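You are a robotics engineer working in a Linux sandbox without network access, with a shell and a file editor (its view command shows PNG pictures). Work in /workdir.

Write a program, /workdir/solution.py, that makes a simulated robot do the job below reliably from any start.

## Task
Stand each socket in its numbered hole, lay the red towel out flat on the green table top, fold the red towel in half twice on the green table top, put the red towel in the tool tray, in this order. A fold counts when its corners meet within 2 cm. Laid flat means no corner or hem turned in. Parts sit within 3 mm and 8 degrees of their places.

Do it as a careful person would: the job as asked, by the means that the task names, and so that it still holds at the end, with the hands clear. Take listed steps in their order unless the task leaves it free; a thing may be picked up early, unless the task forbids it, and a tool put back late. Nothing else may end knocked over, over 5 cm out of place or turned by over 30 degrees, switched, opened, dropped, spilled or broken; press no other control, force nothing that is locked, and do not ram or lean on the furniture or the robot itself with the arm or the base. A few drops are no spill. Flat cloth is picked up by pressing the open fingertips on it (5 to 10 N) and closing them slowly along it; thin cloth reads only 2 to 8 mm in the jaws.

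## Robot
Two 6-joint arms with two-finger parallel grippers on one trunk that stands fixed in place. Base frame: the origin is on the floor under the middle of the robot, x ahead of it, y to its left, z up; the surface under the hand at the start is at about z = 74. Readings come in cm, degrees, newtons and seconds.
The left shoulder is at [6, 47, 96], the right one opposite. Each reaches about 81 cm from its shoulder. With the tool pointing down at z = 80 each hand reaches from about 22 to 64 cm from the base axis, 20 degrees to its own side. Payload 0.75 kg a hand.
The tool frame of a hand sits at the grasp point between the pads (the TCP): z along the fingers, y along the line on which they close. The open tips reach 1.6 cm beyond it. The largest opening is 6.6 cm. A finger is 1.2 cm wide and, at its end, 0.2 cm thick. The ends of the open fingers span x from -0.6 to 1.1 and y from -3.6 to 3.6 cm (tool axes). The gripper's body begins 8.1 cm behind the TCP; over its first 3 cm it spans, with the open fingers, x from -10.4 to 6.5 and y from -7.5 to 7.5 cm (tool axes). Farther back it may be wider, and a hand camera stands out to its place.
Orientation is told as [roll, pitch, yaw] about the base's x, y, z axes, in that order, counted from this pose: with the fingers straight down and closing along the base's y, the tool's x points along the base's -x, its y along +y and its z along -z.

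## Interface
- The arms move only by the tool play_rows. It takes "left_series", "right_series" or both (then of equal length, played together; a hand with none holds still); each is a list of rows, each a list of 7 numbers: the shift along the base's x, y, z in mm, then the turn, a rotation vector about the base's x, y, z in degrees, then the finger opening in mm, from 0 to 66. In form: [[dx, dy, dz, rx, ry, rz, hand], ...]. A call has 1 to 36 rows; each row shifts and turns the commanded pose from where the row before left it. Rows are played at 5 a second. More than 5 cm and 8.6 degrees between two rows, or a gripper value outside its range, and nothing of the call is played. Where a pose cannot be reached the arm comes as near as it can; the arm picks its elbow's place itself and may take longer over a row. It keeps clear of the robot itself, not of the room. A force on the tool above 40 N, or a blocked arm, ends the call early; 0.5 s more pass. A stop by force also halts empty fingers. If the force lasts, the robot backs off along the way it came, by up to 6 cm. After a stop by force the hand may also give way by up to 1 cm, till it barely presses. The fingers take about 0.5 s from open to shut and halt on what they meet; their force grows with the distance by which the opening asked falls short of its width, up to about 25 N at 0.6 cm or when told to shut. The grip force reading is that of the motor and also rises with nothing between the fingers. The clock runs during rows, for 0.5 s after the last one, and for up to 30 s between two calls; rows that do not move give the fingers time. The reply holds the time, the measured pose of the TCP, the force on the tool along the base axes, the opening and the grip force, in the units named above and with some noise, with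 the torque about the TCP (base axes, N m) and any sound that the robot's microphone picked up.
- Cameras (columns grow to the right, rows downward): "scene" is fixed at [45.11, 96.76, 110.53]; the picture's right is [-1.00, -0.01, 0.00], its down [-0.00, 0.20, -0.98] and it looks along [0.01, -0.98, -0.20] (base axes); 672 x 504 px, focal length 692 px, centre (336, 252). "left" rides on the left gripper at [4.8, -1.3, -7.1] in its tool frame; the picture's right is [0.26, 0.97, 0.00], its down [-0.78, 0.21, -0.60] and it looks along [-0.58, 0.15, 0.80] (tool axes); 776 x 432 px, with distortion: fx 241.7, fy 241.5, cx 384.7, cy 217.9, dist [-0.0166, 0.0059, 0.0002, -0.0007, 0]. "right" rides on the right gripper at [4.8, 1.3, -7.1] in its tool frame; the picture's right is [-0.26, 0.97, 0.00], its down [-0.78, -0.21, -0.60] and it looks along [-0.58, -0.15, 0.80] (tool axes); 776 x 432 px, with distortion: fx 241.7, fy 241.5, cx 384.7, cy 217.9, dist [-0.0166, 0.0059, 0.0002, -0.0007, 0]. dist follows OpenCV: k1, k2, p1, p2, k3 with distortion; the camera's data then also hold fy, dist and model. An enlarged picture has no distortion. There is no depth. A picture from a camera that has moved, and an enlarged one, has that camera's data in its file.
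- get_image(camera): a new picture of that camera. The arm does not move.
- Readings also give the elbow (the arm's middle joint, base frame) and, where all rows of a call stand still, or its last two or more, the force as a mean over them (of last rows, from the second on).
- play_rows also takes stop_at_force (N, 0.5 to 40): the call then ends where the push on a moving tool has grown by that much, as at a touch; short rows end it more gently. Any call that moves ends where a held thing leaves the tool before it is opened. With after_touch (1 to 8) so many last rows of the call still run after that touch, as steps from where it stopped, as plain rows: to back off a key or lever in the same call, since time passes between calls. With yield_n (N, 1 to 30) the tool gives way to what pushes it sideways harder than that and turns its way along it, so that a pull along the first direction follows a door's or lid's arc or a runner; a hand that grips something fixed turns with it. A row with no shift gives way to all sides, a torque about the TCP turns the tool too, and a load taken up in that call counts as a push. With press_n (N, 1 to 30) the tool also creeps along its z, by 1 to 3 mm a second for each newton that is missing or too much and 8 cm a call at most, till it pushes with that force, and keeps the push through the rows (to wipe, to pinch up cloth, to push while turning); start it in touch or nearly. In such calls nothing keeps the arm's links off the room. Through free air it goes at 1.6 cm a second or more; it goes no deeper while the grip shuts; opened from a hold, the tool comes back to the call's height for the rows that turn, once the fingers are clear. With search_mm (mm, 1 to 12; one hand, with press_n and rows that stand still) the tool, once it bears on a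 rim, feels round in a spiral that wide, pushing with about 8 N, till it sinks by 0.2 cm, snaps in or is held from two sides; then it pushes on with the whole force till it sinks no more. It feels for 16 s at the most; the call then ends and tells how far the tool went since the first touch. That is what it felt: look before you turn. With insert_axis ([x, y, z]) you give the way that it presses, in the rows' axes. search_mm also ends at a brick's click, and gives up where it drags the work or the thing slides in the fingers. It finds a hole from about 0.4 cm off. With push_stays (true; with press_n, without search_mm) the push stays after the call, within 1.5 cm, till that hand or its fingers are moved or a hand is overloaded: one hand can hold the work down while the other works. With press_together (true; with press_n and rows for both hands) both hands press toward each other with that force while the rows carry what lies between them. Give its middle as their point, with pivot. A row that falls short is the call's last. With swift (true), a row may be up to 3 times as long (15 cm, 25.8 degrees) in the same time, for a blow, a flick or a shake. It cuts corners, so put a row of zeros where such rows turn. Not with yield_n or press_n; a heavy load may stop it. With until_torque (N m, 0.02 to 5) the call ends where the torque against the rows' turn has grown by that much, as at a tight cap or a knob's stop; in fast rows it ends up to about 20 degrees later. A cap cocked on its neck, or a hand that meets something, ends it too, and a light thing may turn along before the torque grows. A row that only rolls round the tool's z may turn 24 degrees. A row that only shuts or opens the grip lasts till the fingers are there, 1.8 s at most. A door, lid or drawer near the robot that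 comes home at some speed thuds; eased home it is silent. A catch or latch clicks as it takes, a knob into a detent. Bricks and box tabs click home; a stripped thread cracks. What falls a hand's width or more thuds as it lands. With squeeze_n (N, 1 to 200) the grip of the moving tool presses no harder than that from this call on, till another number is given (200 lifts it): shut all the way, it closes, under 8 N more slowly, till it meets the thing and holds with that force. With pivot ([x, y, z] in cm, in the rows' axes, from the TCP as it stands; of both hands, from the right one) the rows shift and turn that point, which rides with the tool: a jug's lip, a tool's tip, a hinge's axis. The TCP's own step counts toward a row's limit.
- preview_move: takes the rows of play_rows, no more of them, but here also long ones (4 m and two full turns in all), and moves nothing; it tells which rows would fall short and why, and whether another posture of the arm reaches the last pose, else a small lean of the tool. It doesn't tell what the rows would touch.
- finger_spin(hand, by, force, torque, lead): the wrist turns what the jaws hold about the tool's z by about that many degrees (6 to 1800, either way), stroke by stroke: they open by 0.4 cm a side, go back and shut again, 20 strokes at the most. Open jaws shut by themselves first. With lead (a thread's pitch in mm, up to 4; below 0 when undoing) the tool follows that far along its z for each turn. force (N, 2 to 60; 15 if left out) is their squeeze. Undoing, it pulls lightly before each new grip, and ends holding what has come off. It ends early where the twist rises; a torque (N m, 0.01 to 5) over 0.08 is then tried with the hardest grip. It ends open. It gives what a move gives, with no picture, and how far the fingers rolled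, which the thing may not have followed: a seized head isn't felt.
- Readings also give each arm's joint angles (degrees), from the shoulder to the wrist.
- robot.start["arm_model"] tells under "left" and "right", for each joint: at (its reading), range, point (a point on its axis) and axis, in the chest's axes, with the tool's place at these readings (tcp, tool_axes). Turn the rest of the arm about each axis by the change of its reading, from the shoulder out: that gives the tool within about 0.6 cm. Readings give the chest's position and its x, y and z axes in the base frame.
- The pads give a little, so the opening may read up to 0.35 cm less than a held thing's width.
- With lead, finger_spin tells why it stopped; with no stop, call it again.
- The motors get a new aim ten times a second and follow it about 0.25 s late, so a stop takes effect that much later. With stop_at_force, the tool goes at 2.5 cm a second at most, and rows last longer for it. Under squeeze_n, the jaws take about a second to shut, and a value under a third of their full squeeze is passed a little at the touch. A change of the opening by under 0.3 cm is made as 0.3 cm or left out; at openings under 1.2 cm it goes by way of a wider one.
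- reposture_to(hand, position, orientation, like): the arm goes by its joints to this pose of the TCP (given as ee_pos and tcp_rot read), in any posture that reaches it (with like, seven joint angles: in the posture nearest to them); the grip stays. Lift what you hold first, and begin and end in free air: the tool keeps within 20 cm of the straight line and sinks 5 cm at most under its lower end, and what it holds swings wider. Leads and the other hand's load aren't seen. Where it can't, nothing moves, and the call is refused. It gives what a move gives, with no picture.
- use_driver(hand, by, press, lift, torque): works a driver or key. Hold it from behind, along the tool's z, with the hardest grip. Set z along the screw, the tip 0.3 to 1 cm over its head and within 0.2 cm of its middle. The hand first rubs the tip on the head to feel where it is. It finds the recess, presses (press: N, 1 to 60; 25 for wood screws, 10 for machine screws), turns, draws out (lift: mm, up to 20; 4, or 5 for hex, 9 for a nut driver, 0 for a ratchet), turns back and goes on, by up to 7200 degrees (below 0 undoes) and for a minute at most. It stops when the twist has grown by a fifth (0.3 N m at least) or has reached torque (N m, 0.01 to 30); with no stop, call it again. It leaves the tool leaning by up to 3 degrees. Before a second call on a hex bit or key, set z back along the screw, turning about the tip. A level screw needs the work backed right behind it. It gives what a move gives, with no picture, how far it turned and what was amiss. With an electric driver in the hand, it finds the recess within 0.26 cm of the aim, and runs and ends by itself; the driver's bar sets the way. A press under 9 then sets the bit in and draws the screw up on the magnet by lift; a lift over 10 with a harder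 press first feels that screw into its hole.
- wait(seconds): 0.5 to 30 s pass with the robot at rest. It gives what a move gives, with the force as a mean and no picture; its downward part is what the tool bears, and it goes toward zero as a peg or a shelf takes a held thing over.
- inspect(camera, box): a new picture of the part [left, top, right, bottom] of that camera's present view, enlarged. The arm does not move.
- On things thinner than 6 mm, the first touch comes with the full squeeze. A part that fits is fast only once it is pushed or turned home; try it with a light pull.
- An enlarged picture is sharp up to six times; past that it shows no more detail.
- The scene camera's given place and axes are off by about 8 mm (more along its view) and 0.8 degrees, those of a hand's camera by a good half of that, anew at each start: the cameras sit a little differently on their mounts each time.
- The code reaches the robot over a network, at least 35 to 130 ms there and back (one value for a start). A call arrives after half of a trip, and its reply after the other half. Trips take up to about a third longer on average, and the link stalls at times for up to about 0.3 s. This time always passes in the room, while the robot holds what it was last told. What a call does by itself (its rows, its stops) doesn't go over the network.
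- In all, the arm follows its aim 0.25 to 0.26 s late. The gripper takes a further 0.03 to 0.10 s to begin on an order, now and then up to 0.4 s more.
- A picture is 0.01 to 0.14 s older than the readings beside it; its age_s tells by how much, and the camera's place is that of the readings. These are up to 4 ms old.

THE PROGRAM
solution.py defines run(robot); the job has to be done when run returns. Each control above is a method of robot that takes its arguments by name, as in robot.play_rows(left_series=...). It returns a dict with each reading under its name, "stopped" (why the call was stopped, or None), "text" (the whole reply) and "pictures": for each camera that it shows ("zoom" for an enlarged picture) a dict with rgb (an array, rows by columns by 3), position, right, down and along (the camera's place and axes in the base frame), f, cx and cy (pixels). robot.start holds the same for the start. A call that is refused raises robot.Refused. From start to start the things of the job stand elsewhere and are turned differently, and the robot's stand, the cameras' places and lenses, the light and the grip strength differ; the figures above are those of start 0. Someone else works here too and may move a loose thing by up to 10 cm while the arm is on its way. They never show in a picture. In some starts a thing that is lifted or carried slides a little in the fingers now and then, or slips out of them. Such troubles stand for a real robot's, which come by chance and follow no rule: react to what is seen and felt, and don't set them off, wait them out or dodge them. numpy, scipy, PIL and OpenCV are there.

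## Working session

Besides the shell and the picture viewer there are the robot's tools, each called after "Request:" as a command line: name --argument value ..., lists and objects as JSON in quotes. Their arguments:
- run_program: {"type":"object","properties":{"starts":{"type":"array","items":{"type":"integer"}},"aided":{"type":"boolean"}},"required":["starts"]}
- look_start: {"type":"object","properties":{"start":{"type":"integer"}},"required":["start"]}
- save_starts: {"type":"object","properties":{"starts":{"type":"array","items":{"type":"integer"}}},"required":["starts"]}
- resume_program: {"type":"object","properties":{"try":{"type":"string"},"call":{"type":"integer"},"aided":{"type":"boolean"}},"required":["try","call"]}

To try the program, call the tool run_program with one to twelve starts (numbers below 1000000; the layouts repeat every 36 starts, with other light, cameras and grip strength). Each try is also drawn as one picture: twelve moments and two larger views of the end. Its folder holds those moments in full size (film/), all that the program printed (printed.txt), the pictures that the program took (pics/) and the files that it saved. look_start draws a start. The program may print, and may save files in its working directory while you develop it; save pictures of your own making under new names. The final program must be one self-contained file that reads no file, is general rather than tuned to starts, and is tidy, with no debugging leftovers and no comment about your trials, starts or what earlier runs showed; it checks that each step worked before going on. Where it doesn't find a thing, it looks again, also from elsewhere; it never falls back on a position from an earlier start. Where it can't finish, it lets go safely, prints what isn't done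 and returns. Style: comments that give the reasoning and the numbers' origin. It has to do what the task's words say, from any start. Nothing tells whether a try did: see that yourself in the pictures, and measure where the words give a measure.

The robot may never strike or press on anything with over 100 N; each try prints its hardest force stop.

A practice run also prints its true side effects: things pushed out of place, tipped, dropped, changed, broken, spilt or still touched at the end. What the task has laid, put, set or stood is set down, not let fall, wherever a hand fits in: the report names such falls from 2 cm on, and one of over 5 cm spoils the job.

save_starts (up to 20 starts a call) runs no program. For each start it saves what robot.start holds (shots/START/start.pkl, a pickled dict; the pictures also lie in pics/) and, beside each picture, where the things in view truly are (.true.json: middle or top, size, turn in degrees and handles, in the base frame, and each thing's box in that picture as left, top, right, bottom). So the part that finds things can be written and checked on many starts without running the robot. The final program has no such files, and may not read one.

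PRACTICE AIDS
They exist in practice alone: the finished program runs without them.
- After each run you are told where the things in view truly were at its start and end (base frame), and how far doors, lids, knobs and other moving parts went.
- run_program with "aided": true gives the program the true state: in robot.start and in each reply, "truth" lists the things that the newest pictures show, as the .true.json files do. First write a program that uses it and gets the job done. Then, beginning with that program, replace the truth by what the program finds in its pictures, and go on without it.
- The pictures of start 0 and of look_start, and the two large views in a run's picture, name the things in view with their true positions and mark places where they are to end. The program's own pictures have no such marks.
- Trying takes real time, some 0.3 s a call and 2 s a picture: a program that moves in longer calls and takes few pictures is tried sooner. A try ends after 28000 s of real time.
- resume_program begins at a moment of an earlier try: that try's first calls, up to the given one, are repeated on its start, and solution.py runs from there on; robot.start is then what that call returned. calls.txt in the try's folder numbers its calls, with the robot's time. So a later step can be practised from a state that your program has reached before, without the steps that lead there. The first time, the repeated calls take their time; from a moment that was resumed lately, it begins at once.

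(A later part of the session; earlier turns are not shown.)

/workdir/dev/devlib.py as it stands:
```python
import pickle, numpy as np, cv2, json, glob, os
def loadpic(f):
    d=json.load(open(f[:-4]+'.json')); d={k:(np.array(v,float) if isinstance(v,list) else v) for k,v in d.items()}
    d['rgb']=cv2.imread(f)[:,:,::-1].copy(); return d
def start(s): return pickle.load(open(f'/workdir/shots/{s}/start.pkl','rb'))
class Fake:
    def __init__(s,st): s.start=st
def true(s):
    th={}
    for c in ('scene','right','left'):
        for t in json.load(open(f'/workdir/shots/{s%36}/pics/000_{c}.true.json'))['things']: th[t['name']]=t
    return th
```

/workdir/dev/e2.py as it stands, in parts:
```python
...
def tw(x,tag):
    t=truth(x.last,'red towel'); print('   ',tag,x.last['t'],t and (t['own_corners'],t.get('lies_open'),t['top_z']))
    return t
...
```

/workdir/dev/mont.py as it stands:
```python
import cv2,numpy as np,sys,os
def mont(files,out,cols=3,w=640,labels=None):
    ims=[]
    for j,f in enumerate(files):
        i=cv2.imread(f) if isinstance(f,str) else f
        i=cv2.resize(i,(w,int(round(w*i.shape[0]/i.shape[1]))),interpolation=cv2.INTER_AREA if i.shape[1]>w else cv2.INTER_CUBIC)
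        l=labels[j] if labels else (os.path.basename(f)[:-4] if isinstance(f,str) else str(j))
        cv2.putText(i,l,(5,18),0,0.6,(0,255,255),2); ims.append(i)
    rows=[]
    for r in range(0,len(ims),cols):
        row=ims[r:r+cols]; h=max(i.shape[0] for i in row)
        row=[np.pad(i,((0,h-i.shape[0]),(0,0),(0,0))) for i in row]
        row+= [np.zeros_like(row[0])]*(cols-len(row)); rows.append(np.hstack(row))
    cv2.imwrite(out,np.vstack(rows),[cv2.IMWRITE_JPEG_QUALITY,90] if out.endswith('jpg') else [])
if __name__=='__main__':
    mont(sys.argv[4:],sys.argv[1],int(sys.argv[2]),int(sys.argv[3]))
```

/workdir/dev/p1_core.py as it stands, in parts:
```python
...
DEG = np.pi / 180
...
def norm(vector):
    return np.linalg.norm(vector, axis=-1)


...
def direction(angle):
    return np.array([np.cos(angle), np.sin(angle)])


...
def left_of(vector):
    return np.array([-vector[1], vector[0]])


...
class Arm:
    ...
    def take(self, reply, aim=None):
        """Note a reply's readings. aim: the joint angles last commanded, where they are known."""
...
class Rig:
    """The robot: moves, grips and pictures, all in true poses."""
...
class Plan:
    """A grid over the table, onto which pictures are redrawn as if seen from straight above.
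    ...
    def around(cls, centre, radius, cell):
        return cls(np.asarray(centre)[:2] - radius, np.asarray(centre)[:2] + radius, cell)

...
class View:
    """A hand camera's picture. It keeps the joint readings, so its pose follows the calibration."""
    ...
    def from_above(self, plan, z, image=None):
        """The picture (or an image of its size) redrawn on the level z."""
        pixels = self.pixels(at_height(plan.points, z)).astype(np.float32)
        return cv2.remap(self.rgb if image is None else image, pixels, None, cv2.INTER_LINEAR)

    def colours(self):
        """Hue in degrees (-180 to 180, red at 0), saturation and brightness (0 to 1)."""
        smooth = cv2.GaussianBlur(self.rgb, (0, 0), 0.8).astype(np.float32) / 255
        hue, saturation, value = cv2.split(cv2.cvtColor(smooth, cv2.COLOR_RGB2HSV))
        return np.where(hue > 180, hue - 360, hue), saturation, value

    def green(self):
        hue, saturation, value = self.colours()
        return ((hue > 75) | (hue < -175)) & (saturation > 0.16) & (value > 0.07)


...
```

View /workdir/v/m1.jpg

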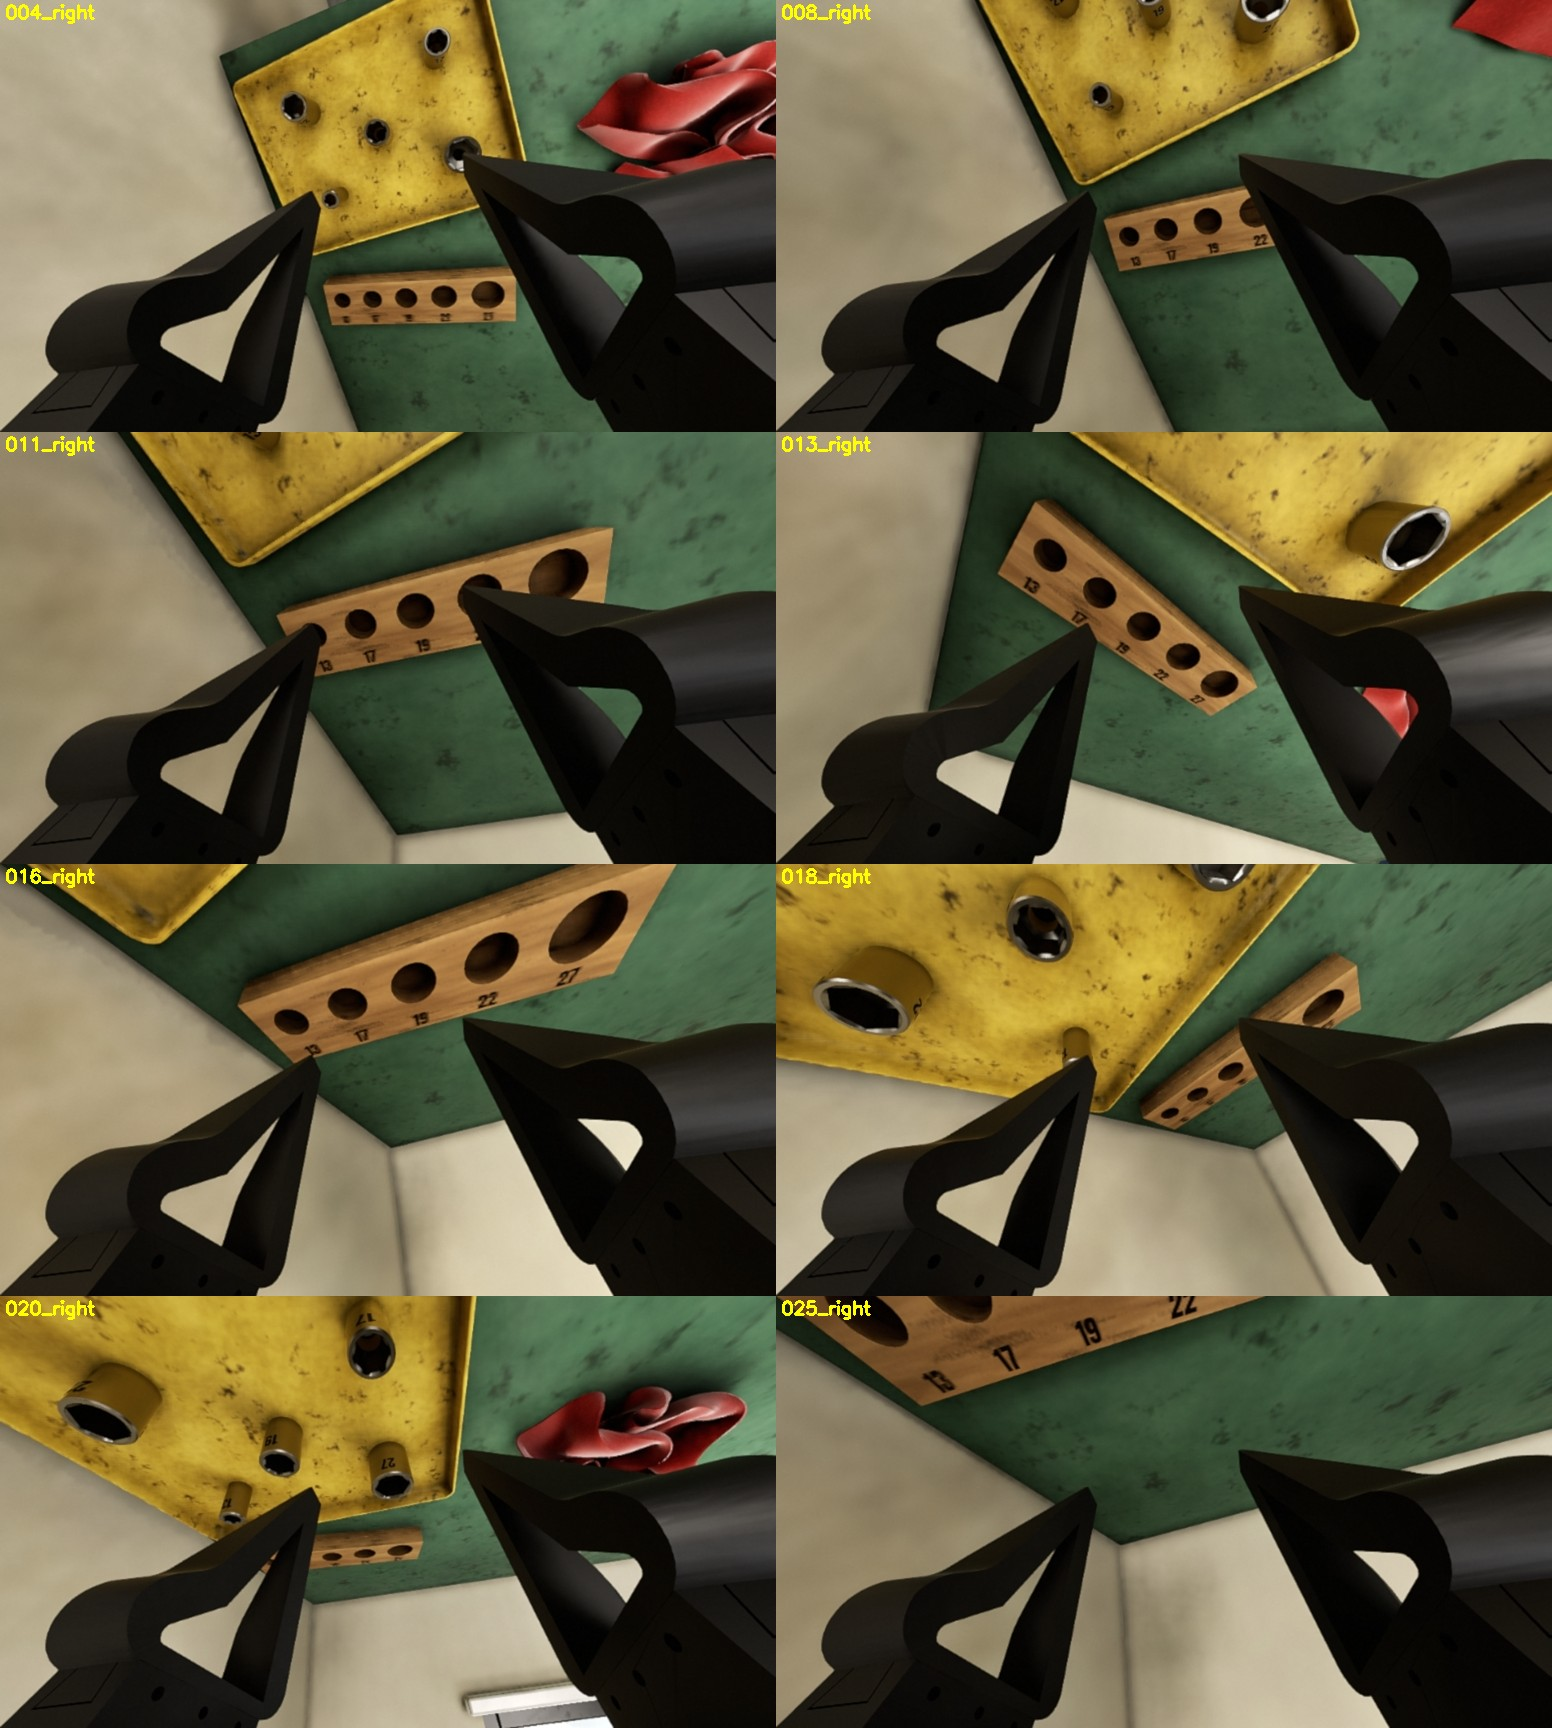

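```bash
cd /workdir/dev; cat > t_geo.py <<'E'
from p1_core import *
from devlib import *
from mont import mont
np.set_printoptions(precision=2,suppress=True,linewidth=200)
def views(s):
    rig=Rig(Fake(start(s)))
    L=pickle.load(open(f'/workdir/runs/006_start{s}/log.pkl','rb')); fs=sorted(f for f in glob.glob(f'/workdir/runs/006_start{s}/pics/*t.png') if '/000' not in f)
    V=[]
    for n,a,r in L:
        if n=='get_image': V.append(View(loadpic(fs[len(V)]),getattr(rig,a['camera'])))
        else:
            for arm in rig.arms: arm.take(r)
    for a,e in zip(rig.arms,pickle.load(open(f'err_{s}.pkl','rb'))): a.errors=e
    return rig,V
if __name__=='__main__':
  ims=[]
  for s in (10,23):
    rig,V=views(s); T=true(s); b=T['socket block']; print(b)
    for i in (0,3,4,5):
        class P: pass
        p=P(); u=direction(b['yaw']*DEG); w=left_of(u); c=0.035
        g=np.stack(np.meshgrid(np.arange(-4.5,4.5,c),np.arange(-13.5,13.5,c),indexing='ij'),-1)
        p.points=np.array(b['centre'][:2])+g[...,1:]*u-g[...,:1]*w
        im=V[i].from_above(p,76.6)[:,:,::-1].copy()
        cv2.rectangle(im,(int(1.5/c),int(1.4/c)),(int(25.5/c),int(7.6/c)),(0,255,255),1)
        ims.append(im)
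  mont(ims,'../v/m1.jpg',2,772)
E
python3 t_geo.py
```

```text
{'name': 'socket block', 'centre': [60.7, -48.3, 75.3], 'size': [24.0, 6.2, 2.6], 'yaw': 83.0, 'tilt': 0, 'foot_top_z': [74.0, 76.6]}
{'name': 'socket block', 'centre': [58.4, -51.8, 75.3], 'size': [24.0, 6.2, 2.6], 'yaw': -81.0, 'tilt': 0, 'foot_top_z': [74.0, 76.6]}
```

View /workdir/v/m1.jpg

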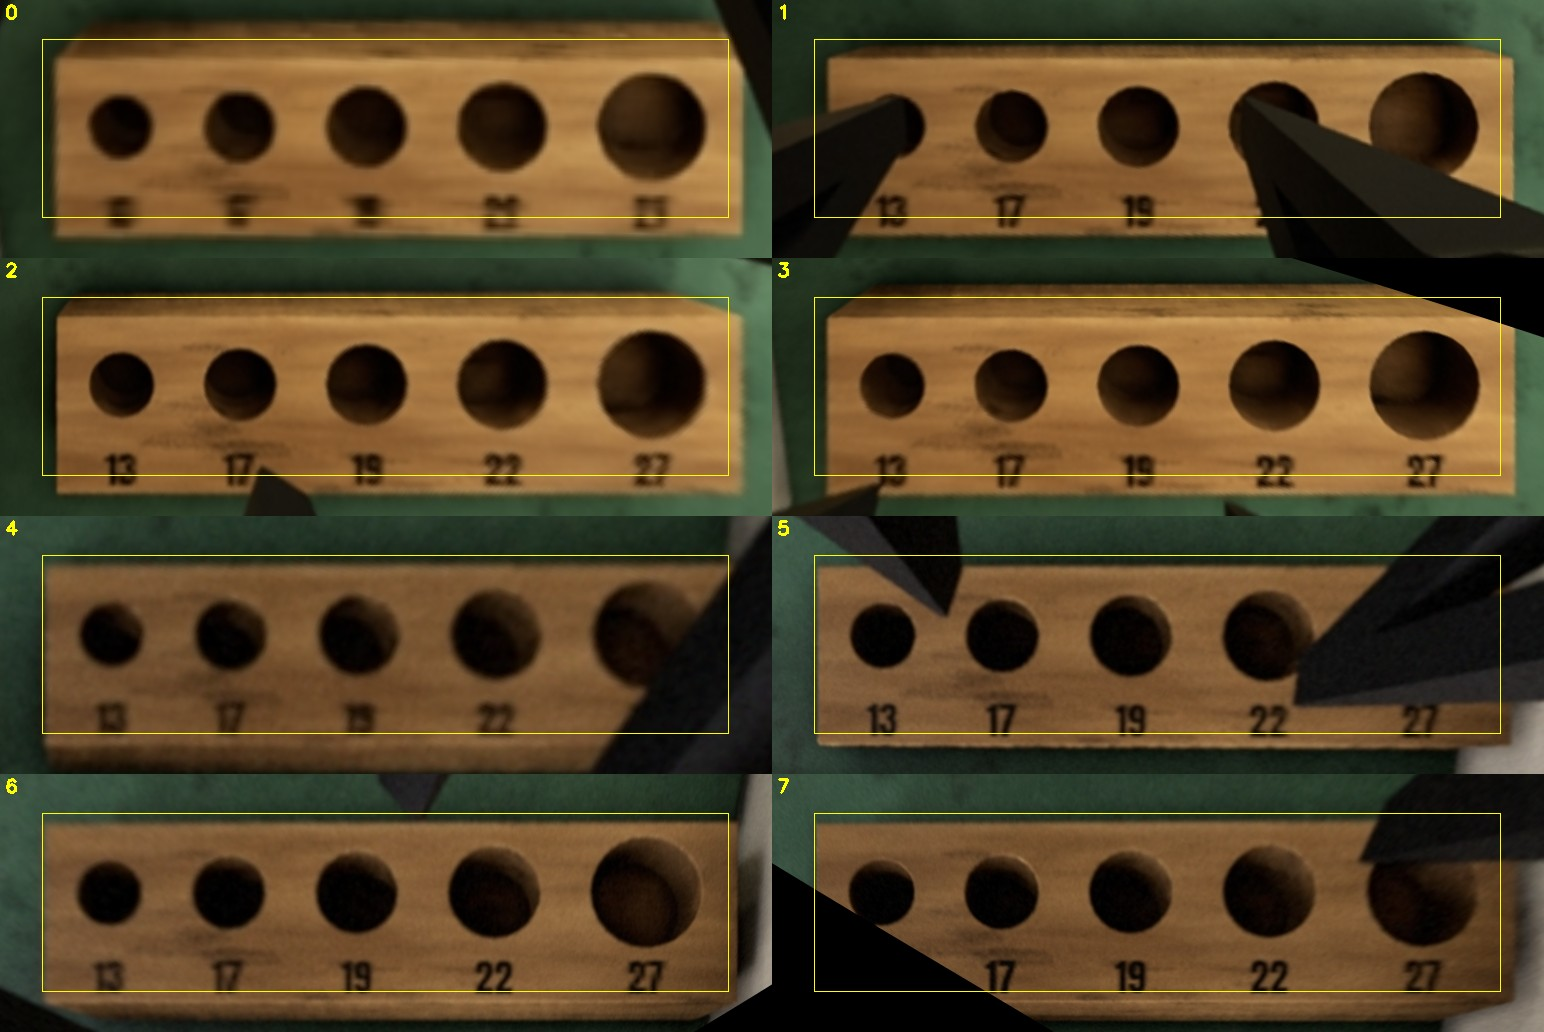

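```bash
cd /workdir/dev
cat > t_lay.py <<'E'
from p1_core import *
from devlib import *
import matplotlib; matplotlib.use('Agg')
E
python3 -c "import matplotlib; print(matplotlib.__version__)"; cat > t_lay.py <<'E'
from p1_core import *
from devlib import *
from mont import mont
np.set_printoptions(precision=1,suppress=True,linewidth=200)
U=np.array([-9.78,-5.61,-1.15,3.61,8.86])
ims=[]
for s in range(36):
    T=true(s); b=T['socket block']; u=direction(b['yaw']*DEG); H=np.array(b['centre'][:2])+U[:,None]*u+0.7*left_of(u)
    print(s,b['centre'][:2],b['yaw'],'R',norm(H-[6,-47]),'miny',H[:,1].min().round(1))
    k=4; im=np.full((300,260,3),255,np.uint8)
    px=lambda p:(int((-p[1]-2)*k),int((96-p[0])*k))
    def rect(c,size,yaw,col):
        u=direction(yaw*DEG); w=left_of(u)
        cv2.polylines(im,[np.array([px(np.array(c[:2])+a*u*size[0]/2+bb*w*size[1]/2) for a,bb in((1,1),(1,-1),(-1,-1),(-1,1))])],True,col,1)
    rect(b['centre'],b['size'],b['yaw'],(0,80,160)); t=T['tool tray']; rect(t['centre'],t['size'],t['yaw'],(0,170,170))
    for h,d in zip(H,(2.2,2.4,2.7,3.1,3.7)): cv2.circle(im,px(h),int(d*k/2),(0,0,0),1)
    for n,t in T.items():
        if 'milli' in n: cv2.circle(im,px(t['centre']),int(t['size'][0]*k/2),(90,90,90),-1)
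    cv2.polylines(im,[np.array([px(p) for p in T['red towel']['corners']])],True,(0,0,255),1)
    for R in (64,70): cv2.circle(im,px((6,-47)),R*k,(255,160,160),1)
    cv2.line(im,px((0,-63.6)),px((100,-63.6)),(0,0,0),2)
    cv2.putText(im,str(s),(5,40),0,0.6,(0,0,0),2); ims.append(im)
mont(ims,'../v/m1.png',8,250,labels=['']*36)
E
python3 t_lay.py
```

```text
0 [77.5, -44.6] 77.0 R [69.  69.6 70.6 71.9 73.7] miny -54.0
1 [65.6, -42.7] -29.0 R [52.3 55.6 59.2 63.2 67.7] miny -46.4
2 [64.3, -48.0] -59.0 R [54.4 56.2 58.3 60.9 64. ] miny -55.2
3 [72.7, -42.4] 158.0 R [75.5 71.7 67.6 63.3 58.7] miny -46.7
4 [73.0, -40.4] -86.0 R [69.  68.4 68.1 68.  68.4] miny -49.2
5 [71.2, -38.2] 97.0 R [65.7 65.3 65.1 65.2 65.8] miny -48.0
6 [74.9, -44.3] -121.0 R [75.3 72.7 70.2 67.6 65.1] miny -52.3
7 [70.8, -50.0] -9.0 R [55.3 59.4 63.8 68.5 73.8] miny -50.7
8 [69.4, -48.0] -57.0 R [59.1 61.1 63.4 66.1 69.3] miny -55.0
9 [66.2, -45.8] 101.0 R [62.  60.7 59.7 59.  58.6] miny -55.5
10 [60.7, -48.3] 83.0 R [53.9 53.8 53.9 54.5 55.6] miny -57.9
11 [76.1, -42.7] 139.0 R [77.1 73.9 70.6 67.2 63.7] miny -49.6
12 [71.5, -37.3] -97.0 R [70.1 68.6 67.2 66.  65.1] miny -46.2
13 [76.6, -41.0] 9.0 R [61.  65.2 69.7 74.4 79.7] miny -41.8
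14 [74.7, -42.3] 28.0 R [59.7 63.5 67.5 71.9 76.8] miny -46.3
15 [72.1, -38.0] 86.0 R [64.7 65.1 65.8 66.9 68.4] miny -47.7
16 [75.0, -50.1] -178.0 R [78.9 74.7 70.3 65.5 60.3] miny -51.1
17 [77.7, -43.9] 27.0 R [62.7 66.4 70.4 74.8 79.7] miny -47.7
18 [74.8, -36.4] 146.0 R [76.7 73.4 70.  66.5 62.9] miny -42.4
19 [71.5, -43.7] 35.0 R [57.1 60.5 64.2 68.3 72.9] miny -48.7
20 [68.0, -49.9] -53.0 R [56.9 59.2 61.9 65.  68.6] miny -56.6
21 [74.5, -46.3] -56.0 R [64.3 66.2 68.5 71.1 74.3] miny -53.3
22 [69.5, -37.4] -101.0 R [68.8 67.  65.3 63.8 62.5] miny -46.2
23 [58.4, -51.8] -81.0 R [51.8 52.2 53.  54.3 56.1] miny -60.4
24 [74.1, -52.1] 149.0 R [76.9 73.1 69.  64.8 60.2] miny -57.7
25 [70.9, -40.8] -120.0 R [71.8 69.1 66.4 63.8 61.1] miny -48.8
26 [70.8, -45.9] 99.0 R [66.2 65.1 64.3 63.7 63.5] miny -55.7
27 [70.3, -41.6] 78.0 R [61.7 62.4 63.5 65.  67. ] miny -51.0
28 [69.0, -44.9] 76.0 R [60.4 61.  62.1 63.5 65.4] miny -54.2
29 [62.9, -51.2] 99.0 R [59.4 57.9 56.7 55.6 55. ] miny -61.0
30 [73.4, -47.4] -149.0 R [76.3 72.6 68.7 64.7 60.4] miny -52.6
31 [71.5, -44.5] -176.0 R [75.3 71.2 66.7 62.  56.7] miny -45.8
32 [71.6, -46.9] 38.0 R [57.7 60.8 64.3 68.1 72.4] miny -52.4
33 [68.8, -44.8] -124.0 R [69.6 66.8 64.1 61.4 58.7] miny -52.5
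34 [69.0, -43.1] 69.0 R [59.1 60.3 62.  64.1 66.7] miny -52.0
35 [70.7, -40.7] -79.0 R [65.5 65.4 65.6 66.1 67.1] miny -49.3Traceback (most recent call last):
  File "<string>", line 1, in <module>
    import matplotlib; print(matplotlib.__version__)
    ^^^^^^^^^^^^^^^^^
ModuleNotFoundError: No module named 'matplotlib'
```

View /workdir/v/m1.png

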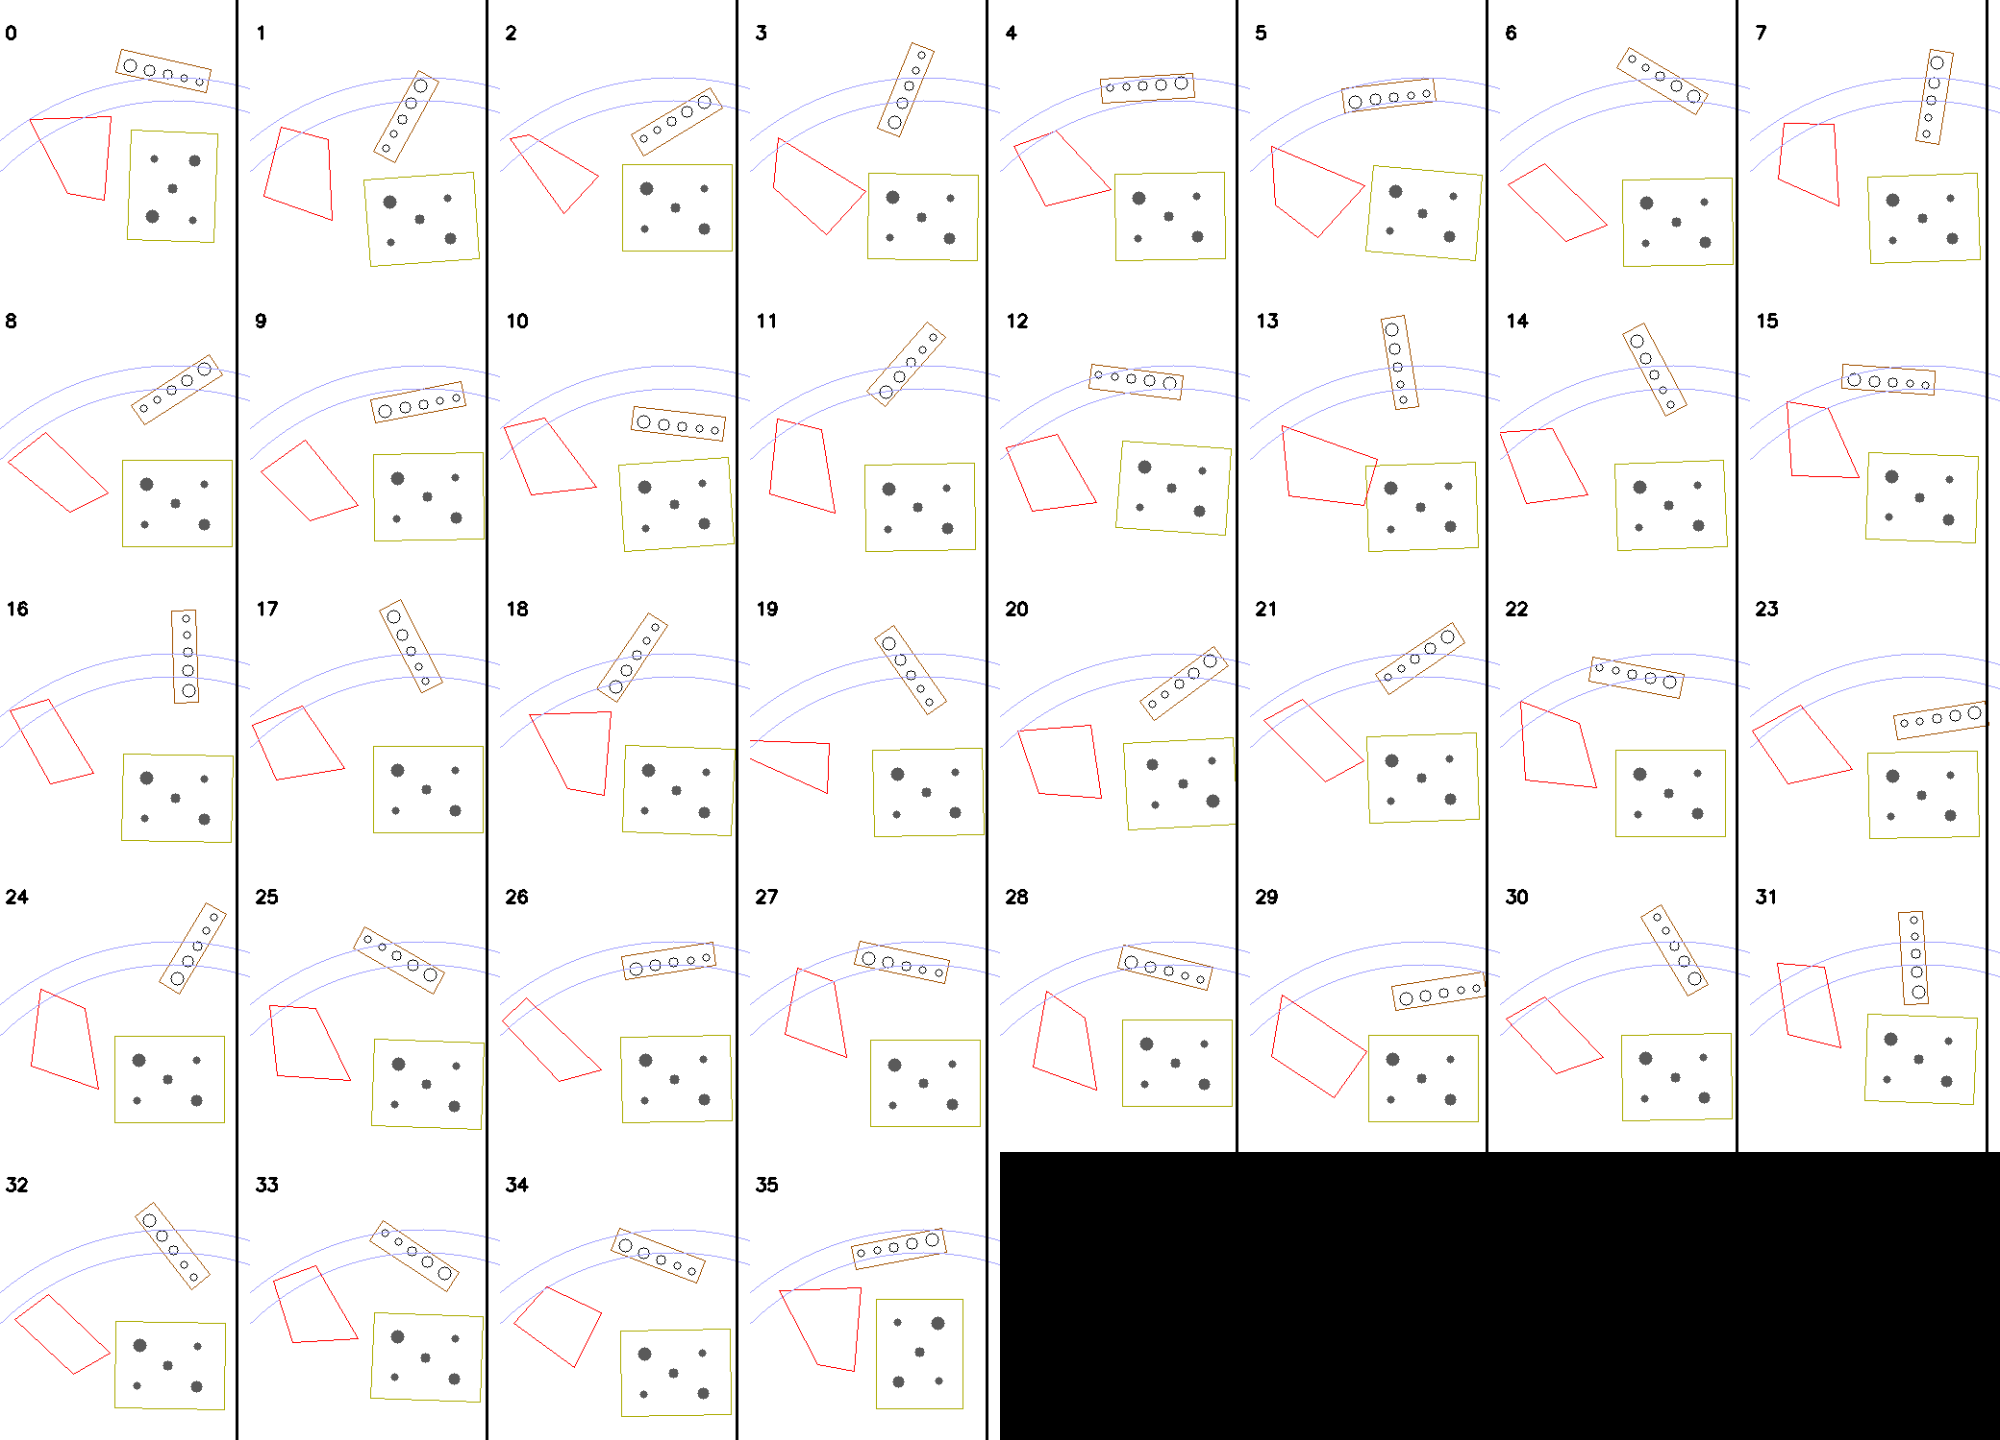

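```bash
cd /workdir/dev; cat > t_sock.py <<'E'
from t_geo import *
ims=[]
for s in (10,23):
    rig,V=views(s); T=true(s)
    for i in (0,1,7):
        for n in ('thirteen','seventeen','nineteen','twenty-two','twenty-seven'):
            t=T[n+' millimetre socket']; p=Plan.around(t['centre'],3.5,0.03)
            im=V[i].from_above(p,78.2)[:,:,::-1].copy(); cv2.circle(im,(117,117),int(t['size'][0]/2/0.03),(255,255,0),1); ims.append(im)
mont(ims,'../v/m1.jpg',5,234)
print(start(0)['arm_model']['right']['range'])
E
python3 t_sock.py; df -h /workdir | tail -1; free -g | head -2
```

```text
[[-175.0, 175.0], [-104.0, 70.0], [0.0, 0.0], [2.0, 178.0], [-175.0, 175.0], [-105.0, 126.0], [-175.0, 175.0]]
/dev/vda        252G  1.6G   80G   2% /
               total        used        free      shared  buff/cache   available
Mem:               3           0           3           0           0           3
```

View /workdir/v/m1.jpg

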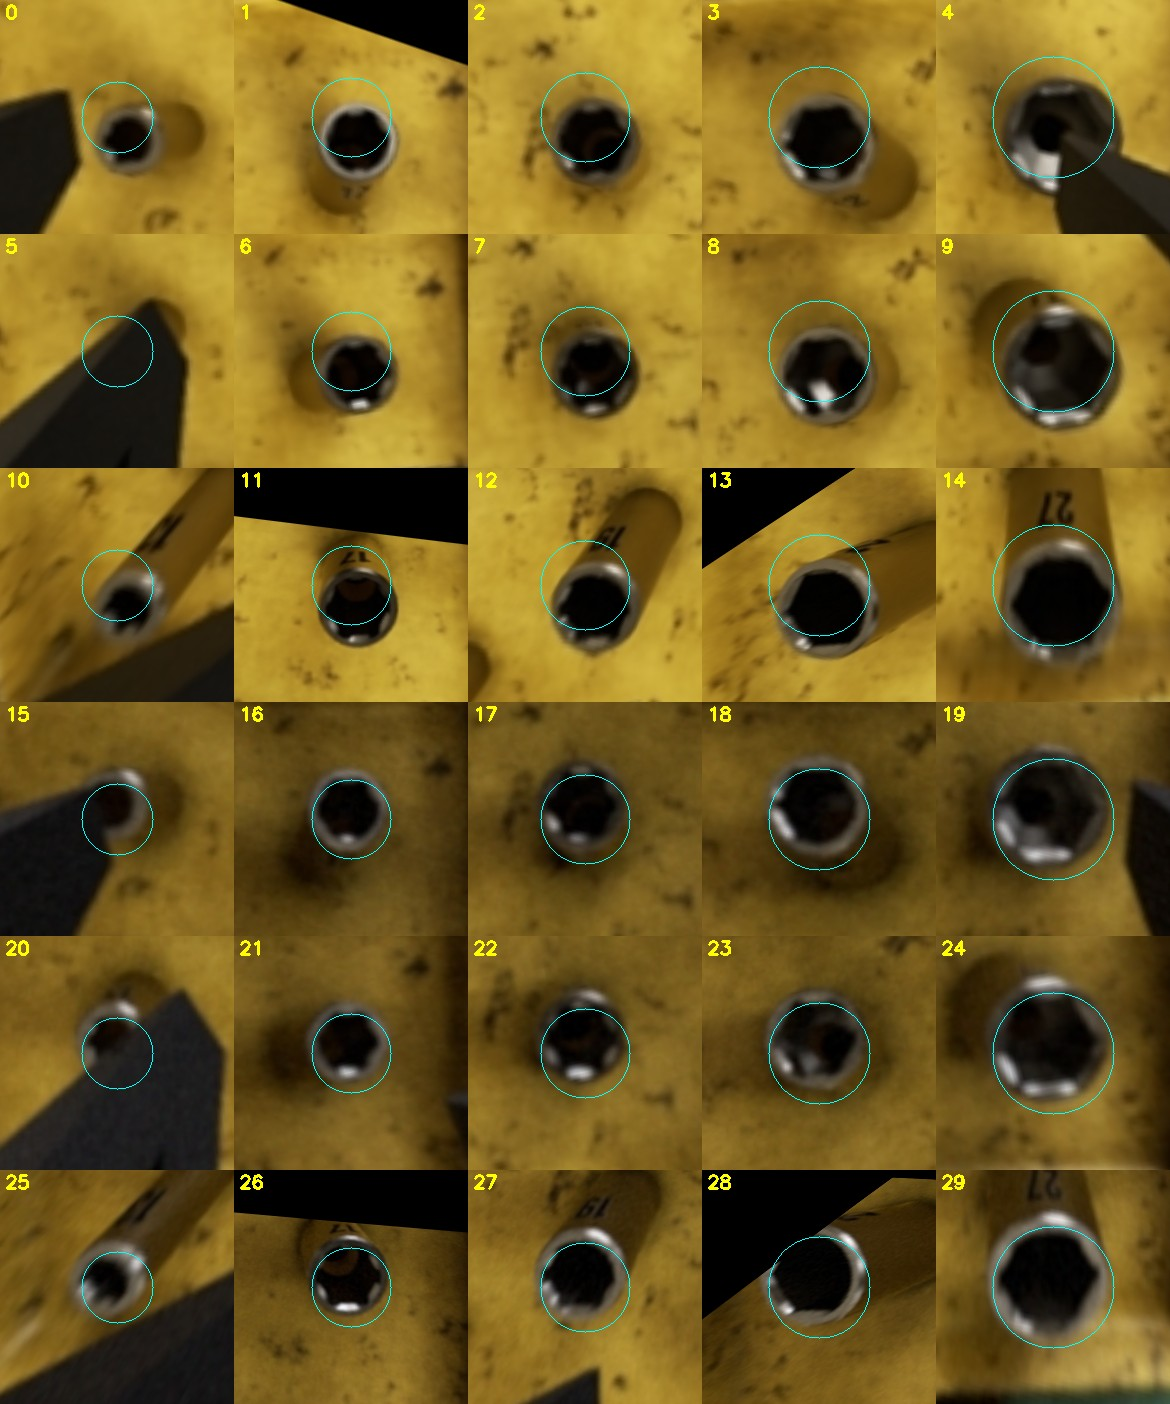

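```bash
cd /workdir/dev; cat > t_col.py <<'E'
from p1_core import *
from devlib import *
np.set_printoptions(precision=2,suppress=True,linewidth=200)
for s in range(36):
    rig=Rig(Fake(start(s))); out=''
    for arm in (rig.right,):
        v=View(rig.robot.start['pictures'][arm.name],arm); h,sa,va=v.colours()
        T={t['name']:t for t in json.load(open(f'/workdir/shots/{s}/pics/000_{arm.name}.true.json'))['things']}
        for n in ('socket block','tool tray','red towel'):
            if n not in T: out+=' '*34; continue
            l,t,r,b=T[n]['box']; sl=np.s_[max(t,0):b,max(l,0):r]
            m=(sa[sl]>0.45)&(va[sl]>0.2)&((h[sl]<70)&(h[sl]>-40))
            if n=='red towel': m&=h[sl]<20
            if m.sum()<30: out+=' '*34; continue
            out+=' %s h%4.0f%4.0f%4.0f s%.2f v%.2f |'%(n[:3],*np.percentile(h[sl][m],[10,50,90]),np.median(sa[sl][m]),np.median(va[sl][m]))
        g=v.green()&(sa>0.25)&(va>0.15); hh=h[g]%360
        out+=' green h%4.0f%4.0f%4.0f s%.2f v%.2f'%(*np.percentile(hh,[10,50,90]),np.median(sa[g]),np.median(va[g]))
        w=(sa<0.4)&(va>0.4); out+=' wall h%4.0f s%.2f %.2f'%(np.median(h[w]),*np.percentile(sa[w],[50,90]))
    print('%2d'%s,out)
E
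python3 t_col.py
```

```text
 0  soc h  30  32  39 s0.61 v0.49 | too h  39  42  45 s0.79 v0.57 | red h   3   5  12 s0.73 v0.50 | green h 103 111 117 s0.32 v0.35 wall h  43 s0.23 0.29
 1  soc h  30  32  34 s0.57 v0.52 | too h  42  45  48 s0.73 v0.64 | red h   0   2   3 s0.68 v0.50 | green h 125 139 144 s0.29 v0.51 wall h  47 s0.15 0.29
 2  soc h  27  28  40 s0.67 v0.41 | too h  37  39  40 s0.84 v0.38 | red h   2   3   5 s0.73 v0.41 | green h 102 108 113 s0.31 v0.24 wall h  34 s0.26 0.32
 3  soc h  29  31  34 s0.63 v0.38 | too h  41  44  47 s0.77 v0.64 | red h   2   3   4 s0.77 v0.53 | green h 116 127 133 s0.31 v0.41 wall h  42 s0.24 0.29
 4  soc h  27  29  33 s0.64 v0.41 | too h  39  42  44 s0.77 v0.64 | red h   2   3   5 s0.75 v0.42 | green h 106 117 127 s0.28 v0.33 wall h  38 s0.23 0.27
 5  soc h  30  32  37 s0.62 v0.48 | too h  41  44  47 s0.75 v0.73 | red h   2   3   5 s0.75 v0.56 | green h 111 122 127 s0.29 v0.45 wall h  46 s0.20 0.27
 6  soc h  31  32  36 s0.63 v0.30 | too h  42  43  45 s0.81 v0.42 | red h   1   2   3 s0.70 v0.42 | green h 125 134 140 s0.32 v0.30 wall h  46 s0.20 0.30
 7  soc h  28  30  35 s0.61 v0.52 | too h  40  43  45 s0.76 v0.73 | red h   2   3   7 s0.79 v0.45 | green h 114 125 130 s0.28 v0.46 wall h  39 s0.21 0.27
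 8  soc h  31  32  35 s0.61 v0.33 | too h  42  44  45 s0.77 v0.44 | red h   2   3   5 s0.68 v0.47 | green h 129 134 139 s0.32 v0.29 wall h  49 s0.16 0.26
 9  soc h  27  29  31 s0.66 v0.37 | too h  38  40  42 s0.79 v0.56 | red h   1   2   6 s0.72 v0.41 | green h 111 120 130 s0.28 v0.32 wall h  33 s0.24 0.26
10  soc h  30  32  37 s0.62 v0.50 | too h  41  44  47 s0.75 v0.66 | red h   3   4   6 s0.72 v0.54 | green h 109 120 126 s0.30 v0.42 wall h  43 s0.18 0.28
11  soc h  29  32  35 s0.60 v0.48 | too h  41  47  51 s0.73 v0.77 | red h   2   3   7 s0.76 v0.46 | green h 116 128 132 s0.30 v0.53 wall h  57 s0.19 0.31
12  soc h  28  30  34 s0.60 v0.44 | too h  41  46  49 s0.72 v0.84 | red h  -1   1   2 s0.71 v0.60 | green h 124 139 145 s0.29 v0.58 wall h  41 s0.20 0.29
13  soc h  31  32  37 s0.63 v0.39 | too h  42  45  49 s0.77 v0.73 | red h   2   4   7 s0.76 v0.54 | green h 113 122 129 s0.30 v0.43 wall h  50 s0.25 0.29
14  soc h  29  31  38 s0.60 v0.51 | too h  40  43  46 s0.75 v0.68 | red h   2   4   6 s0.73 v0.66 | green h 107 114 120 s0.30 v0.36 wall h  40 s0.21 0.27
15  soc h  29  31  39 s0.66 v0.47 | too h  38  40  42 s0.81 v0.60 | red h   7  11  16 s0.73 v0.38 | green h  96 100 103 s0.32 v0.43 wall h  42 s0.28 0.34
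16  soc h  29  30  36 s0.66 v0.41 | too h  38  40  41 s0.81 v0.49 | red h   2   4   9 s0.78 v0.44 | green h 102 108 111 s0.32 v0.33 wall h  41 s0.27 0.34
17  soc h  31  33  39 s0.61 v0.40 | too h  42  43  44 s0.78 v0.56 | red h   2   3   5 s0.75 v0.45 | green h 120 129 135 s0.31 v0.43 wall h  51 s0.20 0.30
18  soc h  28  29  31 s0.72 v0.27 | too h  36  38  45 s0.82 v0.54 | red h   3   5   8 s0.84 v0.41 | green h  96 109 116 s0.32 v0.35 wall h  38 s0.19 0.35
19  soc h  31  32  36 s0.59 v0.49 | too h  42  44  49 s0.76 v0.71 | red h   1   3   5 s0.74 v0.49 | green h 120 127 132 s0.29 v0.48 wall h  49 s0.19 0.28
20  soc h  31  32  35 s0.61 v0.43 | too h  41  43  44 s0.79 v0.44 | red h   1   3   5 s0.73 v0.40 | green h 120 127 132 s0.31 v0.27 wall h  50 s0.15 0.26
21  soc h  30  32  36 s0.61 v0.52 | too h  41  47  49 s0.71 v0.79 | red h   2   4   6 s0.72 v0.47 | green h 107 118 130 s0.28 v0.47 wall h  41 s0.19 0.28
22  soc h  30  32  34 s0.57 v0.49 | too h  42  44  47 s0.75 v0.59 | red h   1   2   4 s0.77 v0.47 | green h 127 134 141 s0.31 v0.35 wall h  48 s0.15 0.25
23  soc h  29  30  43 s0.61 v0.40 | too h  40  41  43 s0.80 v0.37 | red h  -2   1   4 s0.70 v0.36 | green h 130 144 150 s0.30 v0.40 wall h  40 s0.14 0.30
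24  soc h  26  27  31 s0.72 v0.39 | too h  35  36  38 s0.86 v0.47 | red h   3   6  12 s0.76 v0.46 | green h  83  89  93 s0.33 v0.50 wall h  33 s0.33 0.39
25  soc h  28  30  35 s0.66 v0.41 | too h  38  40  41 s0.82 v0.48 | red h   2   4   7 s0.75 v0.47 | green h 100 109 116 s0.30 v0.34 wall h  39 s0.28 0.34
26  soc h  29  30  32 s0.62 v0.37 | too h  40  42  43 s0.79 v0.49 | red h  -1   1   3 s0.62 v0.38 | green h 124 135 144 s0.30 v0.35 wall h  41 s0.21 0.27
27  soc h  27  29  33 s0.67 v0.45 | too h  36  40  45 s0.81 v0.62 | red h   3   6  10 s0.63 v0.56 | green h  89 102 109 s0.32 v0.42 wall h  37 s0.29 0.38
28  soc h  29  30  34 s0.61 v0.45 | too h  39  41  43 s0.79 v0.53 | red h   1   2   3 s0.76 v0.48 | green h 111 127 135 s0.29 v0.34 wall h  39 s0.22 0.28
29  soc h  29  30  33 s0.62 v0.38 | too h  41  43  44 s0.79 v0.50 | red h  -1   1   4 s0.74 v0.31 | green h 120 128 135 s0.32 v0.26 wall h  42 s0.18 0.24
30  soc h  32  33  39 s0.60 v0.44 | too h  42  43  45 s0.80 v0.40 | red h   1   3   4 s0.74 v0.41 | green h 122 132 140 s0.32 v0.34 wall h  52 s0.16 0.31
31  soc h  28  30  34 s0.56 v0.58 | too h  41  44  47 s0.74 v0.71 | red h   0   1   4 s0.76 v0.46 | green h 125 136 141 s0.29 v0.49 wall h  40 s0.15 0.29
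32  soc h  30  32  35 s0.56 v0.57 | too h  41  43  44 s0.77 v0.53 | red h   0   2   6 s0.71 v0.42 | green h 127 135 145 s0.28 v0.43 wall h  47 s0.17 0.27
33  soc h  31  33  40 s0.61 v0.59 | too h  41  46  49 s0.74 v0.82 | red h   3   5   7 s0.75 v0.62 | green h 106 115 123 s0.31 v0.53 wall h  49 s0.19 0.30
34  soc h  28  30  36 s0.65 v0.41 | too h  39  41  43 s0.79 v0.59 | red h   2   4  10 s0.71 v0.37 | green h 104 113 120 s0.30 v0.35 wall h  39 s0.24 0.28
35  soc h  31  32  35 s0.65 v0.34 | too h  43  48  51 s0.72 v0.70 | red h   2   4   6 s0.74 v0.56 | green h 114 127 134 s0.31 v0.35 wall h  49 s0.22 0.28
```

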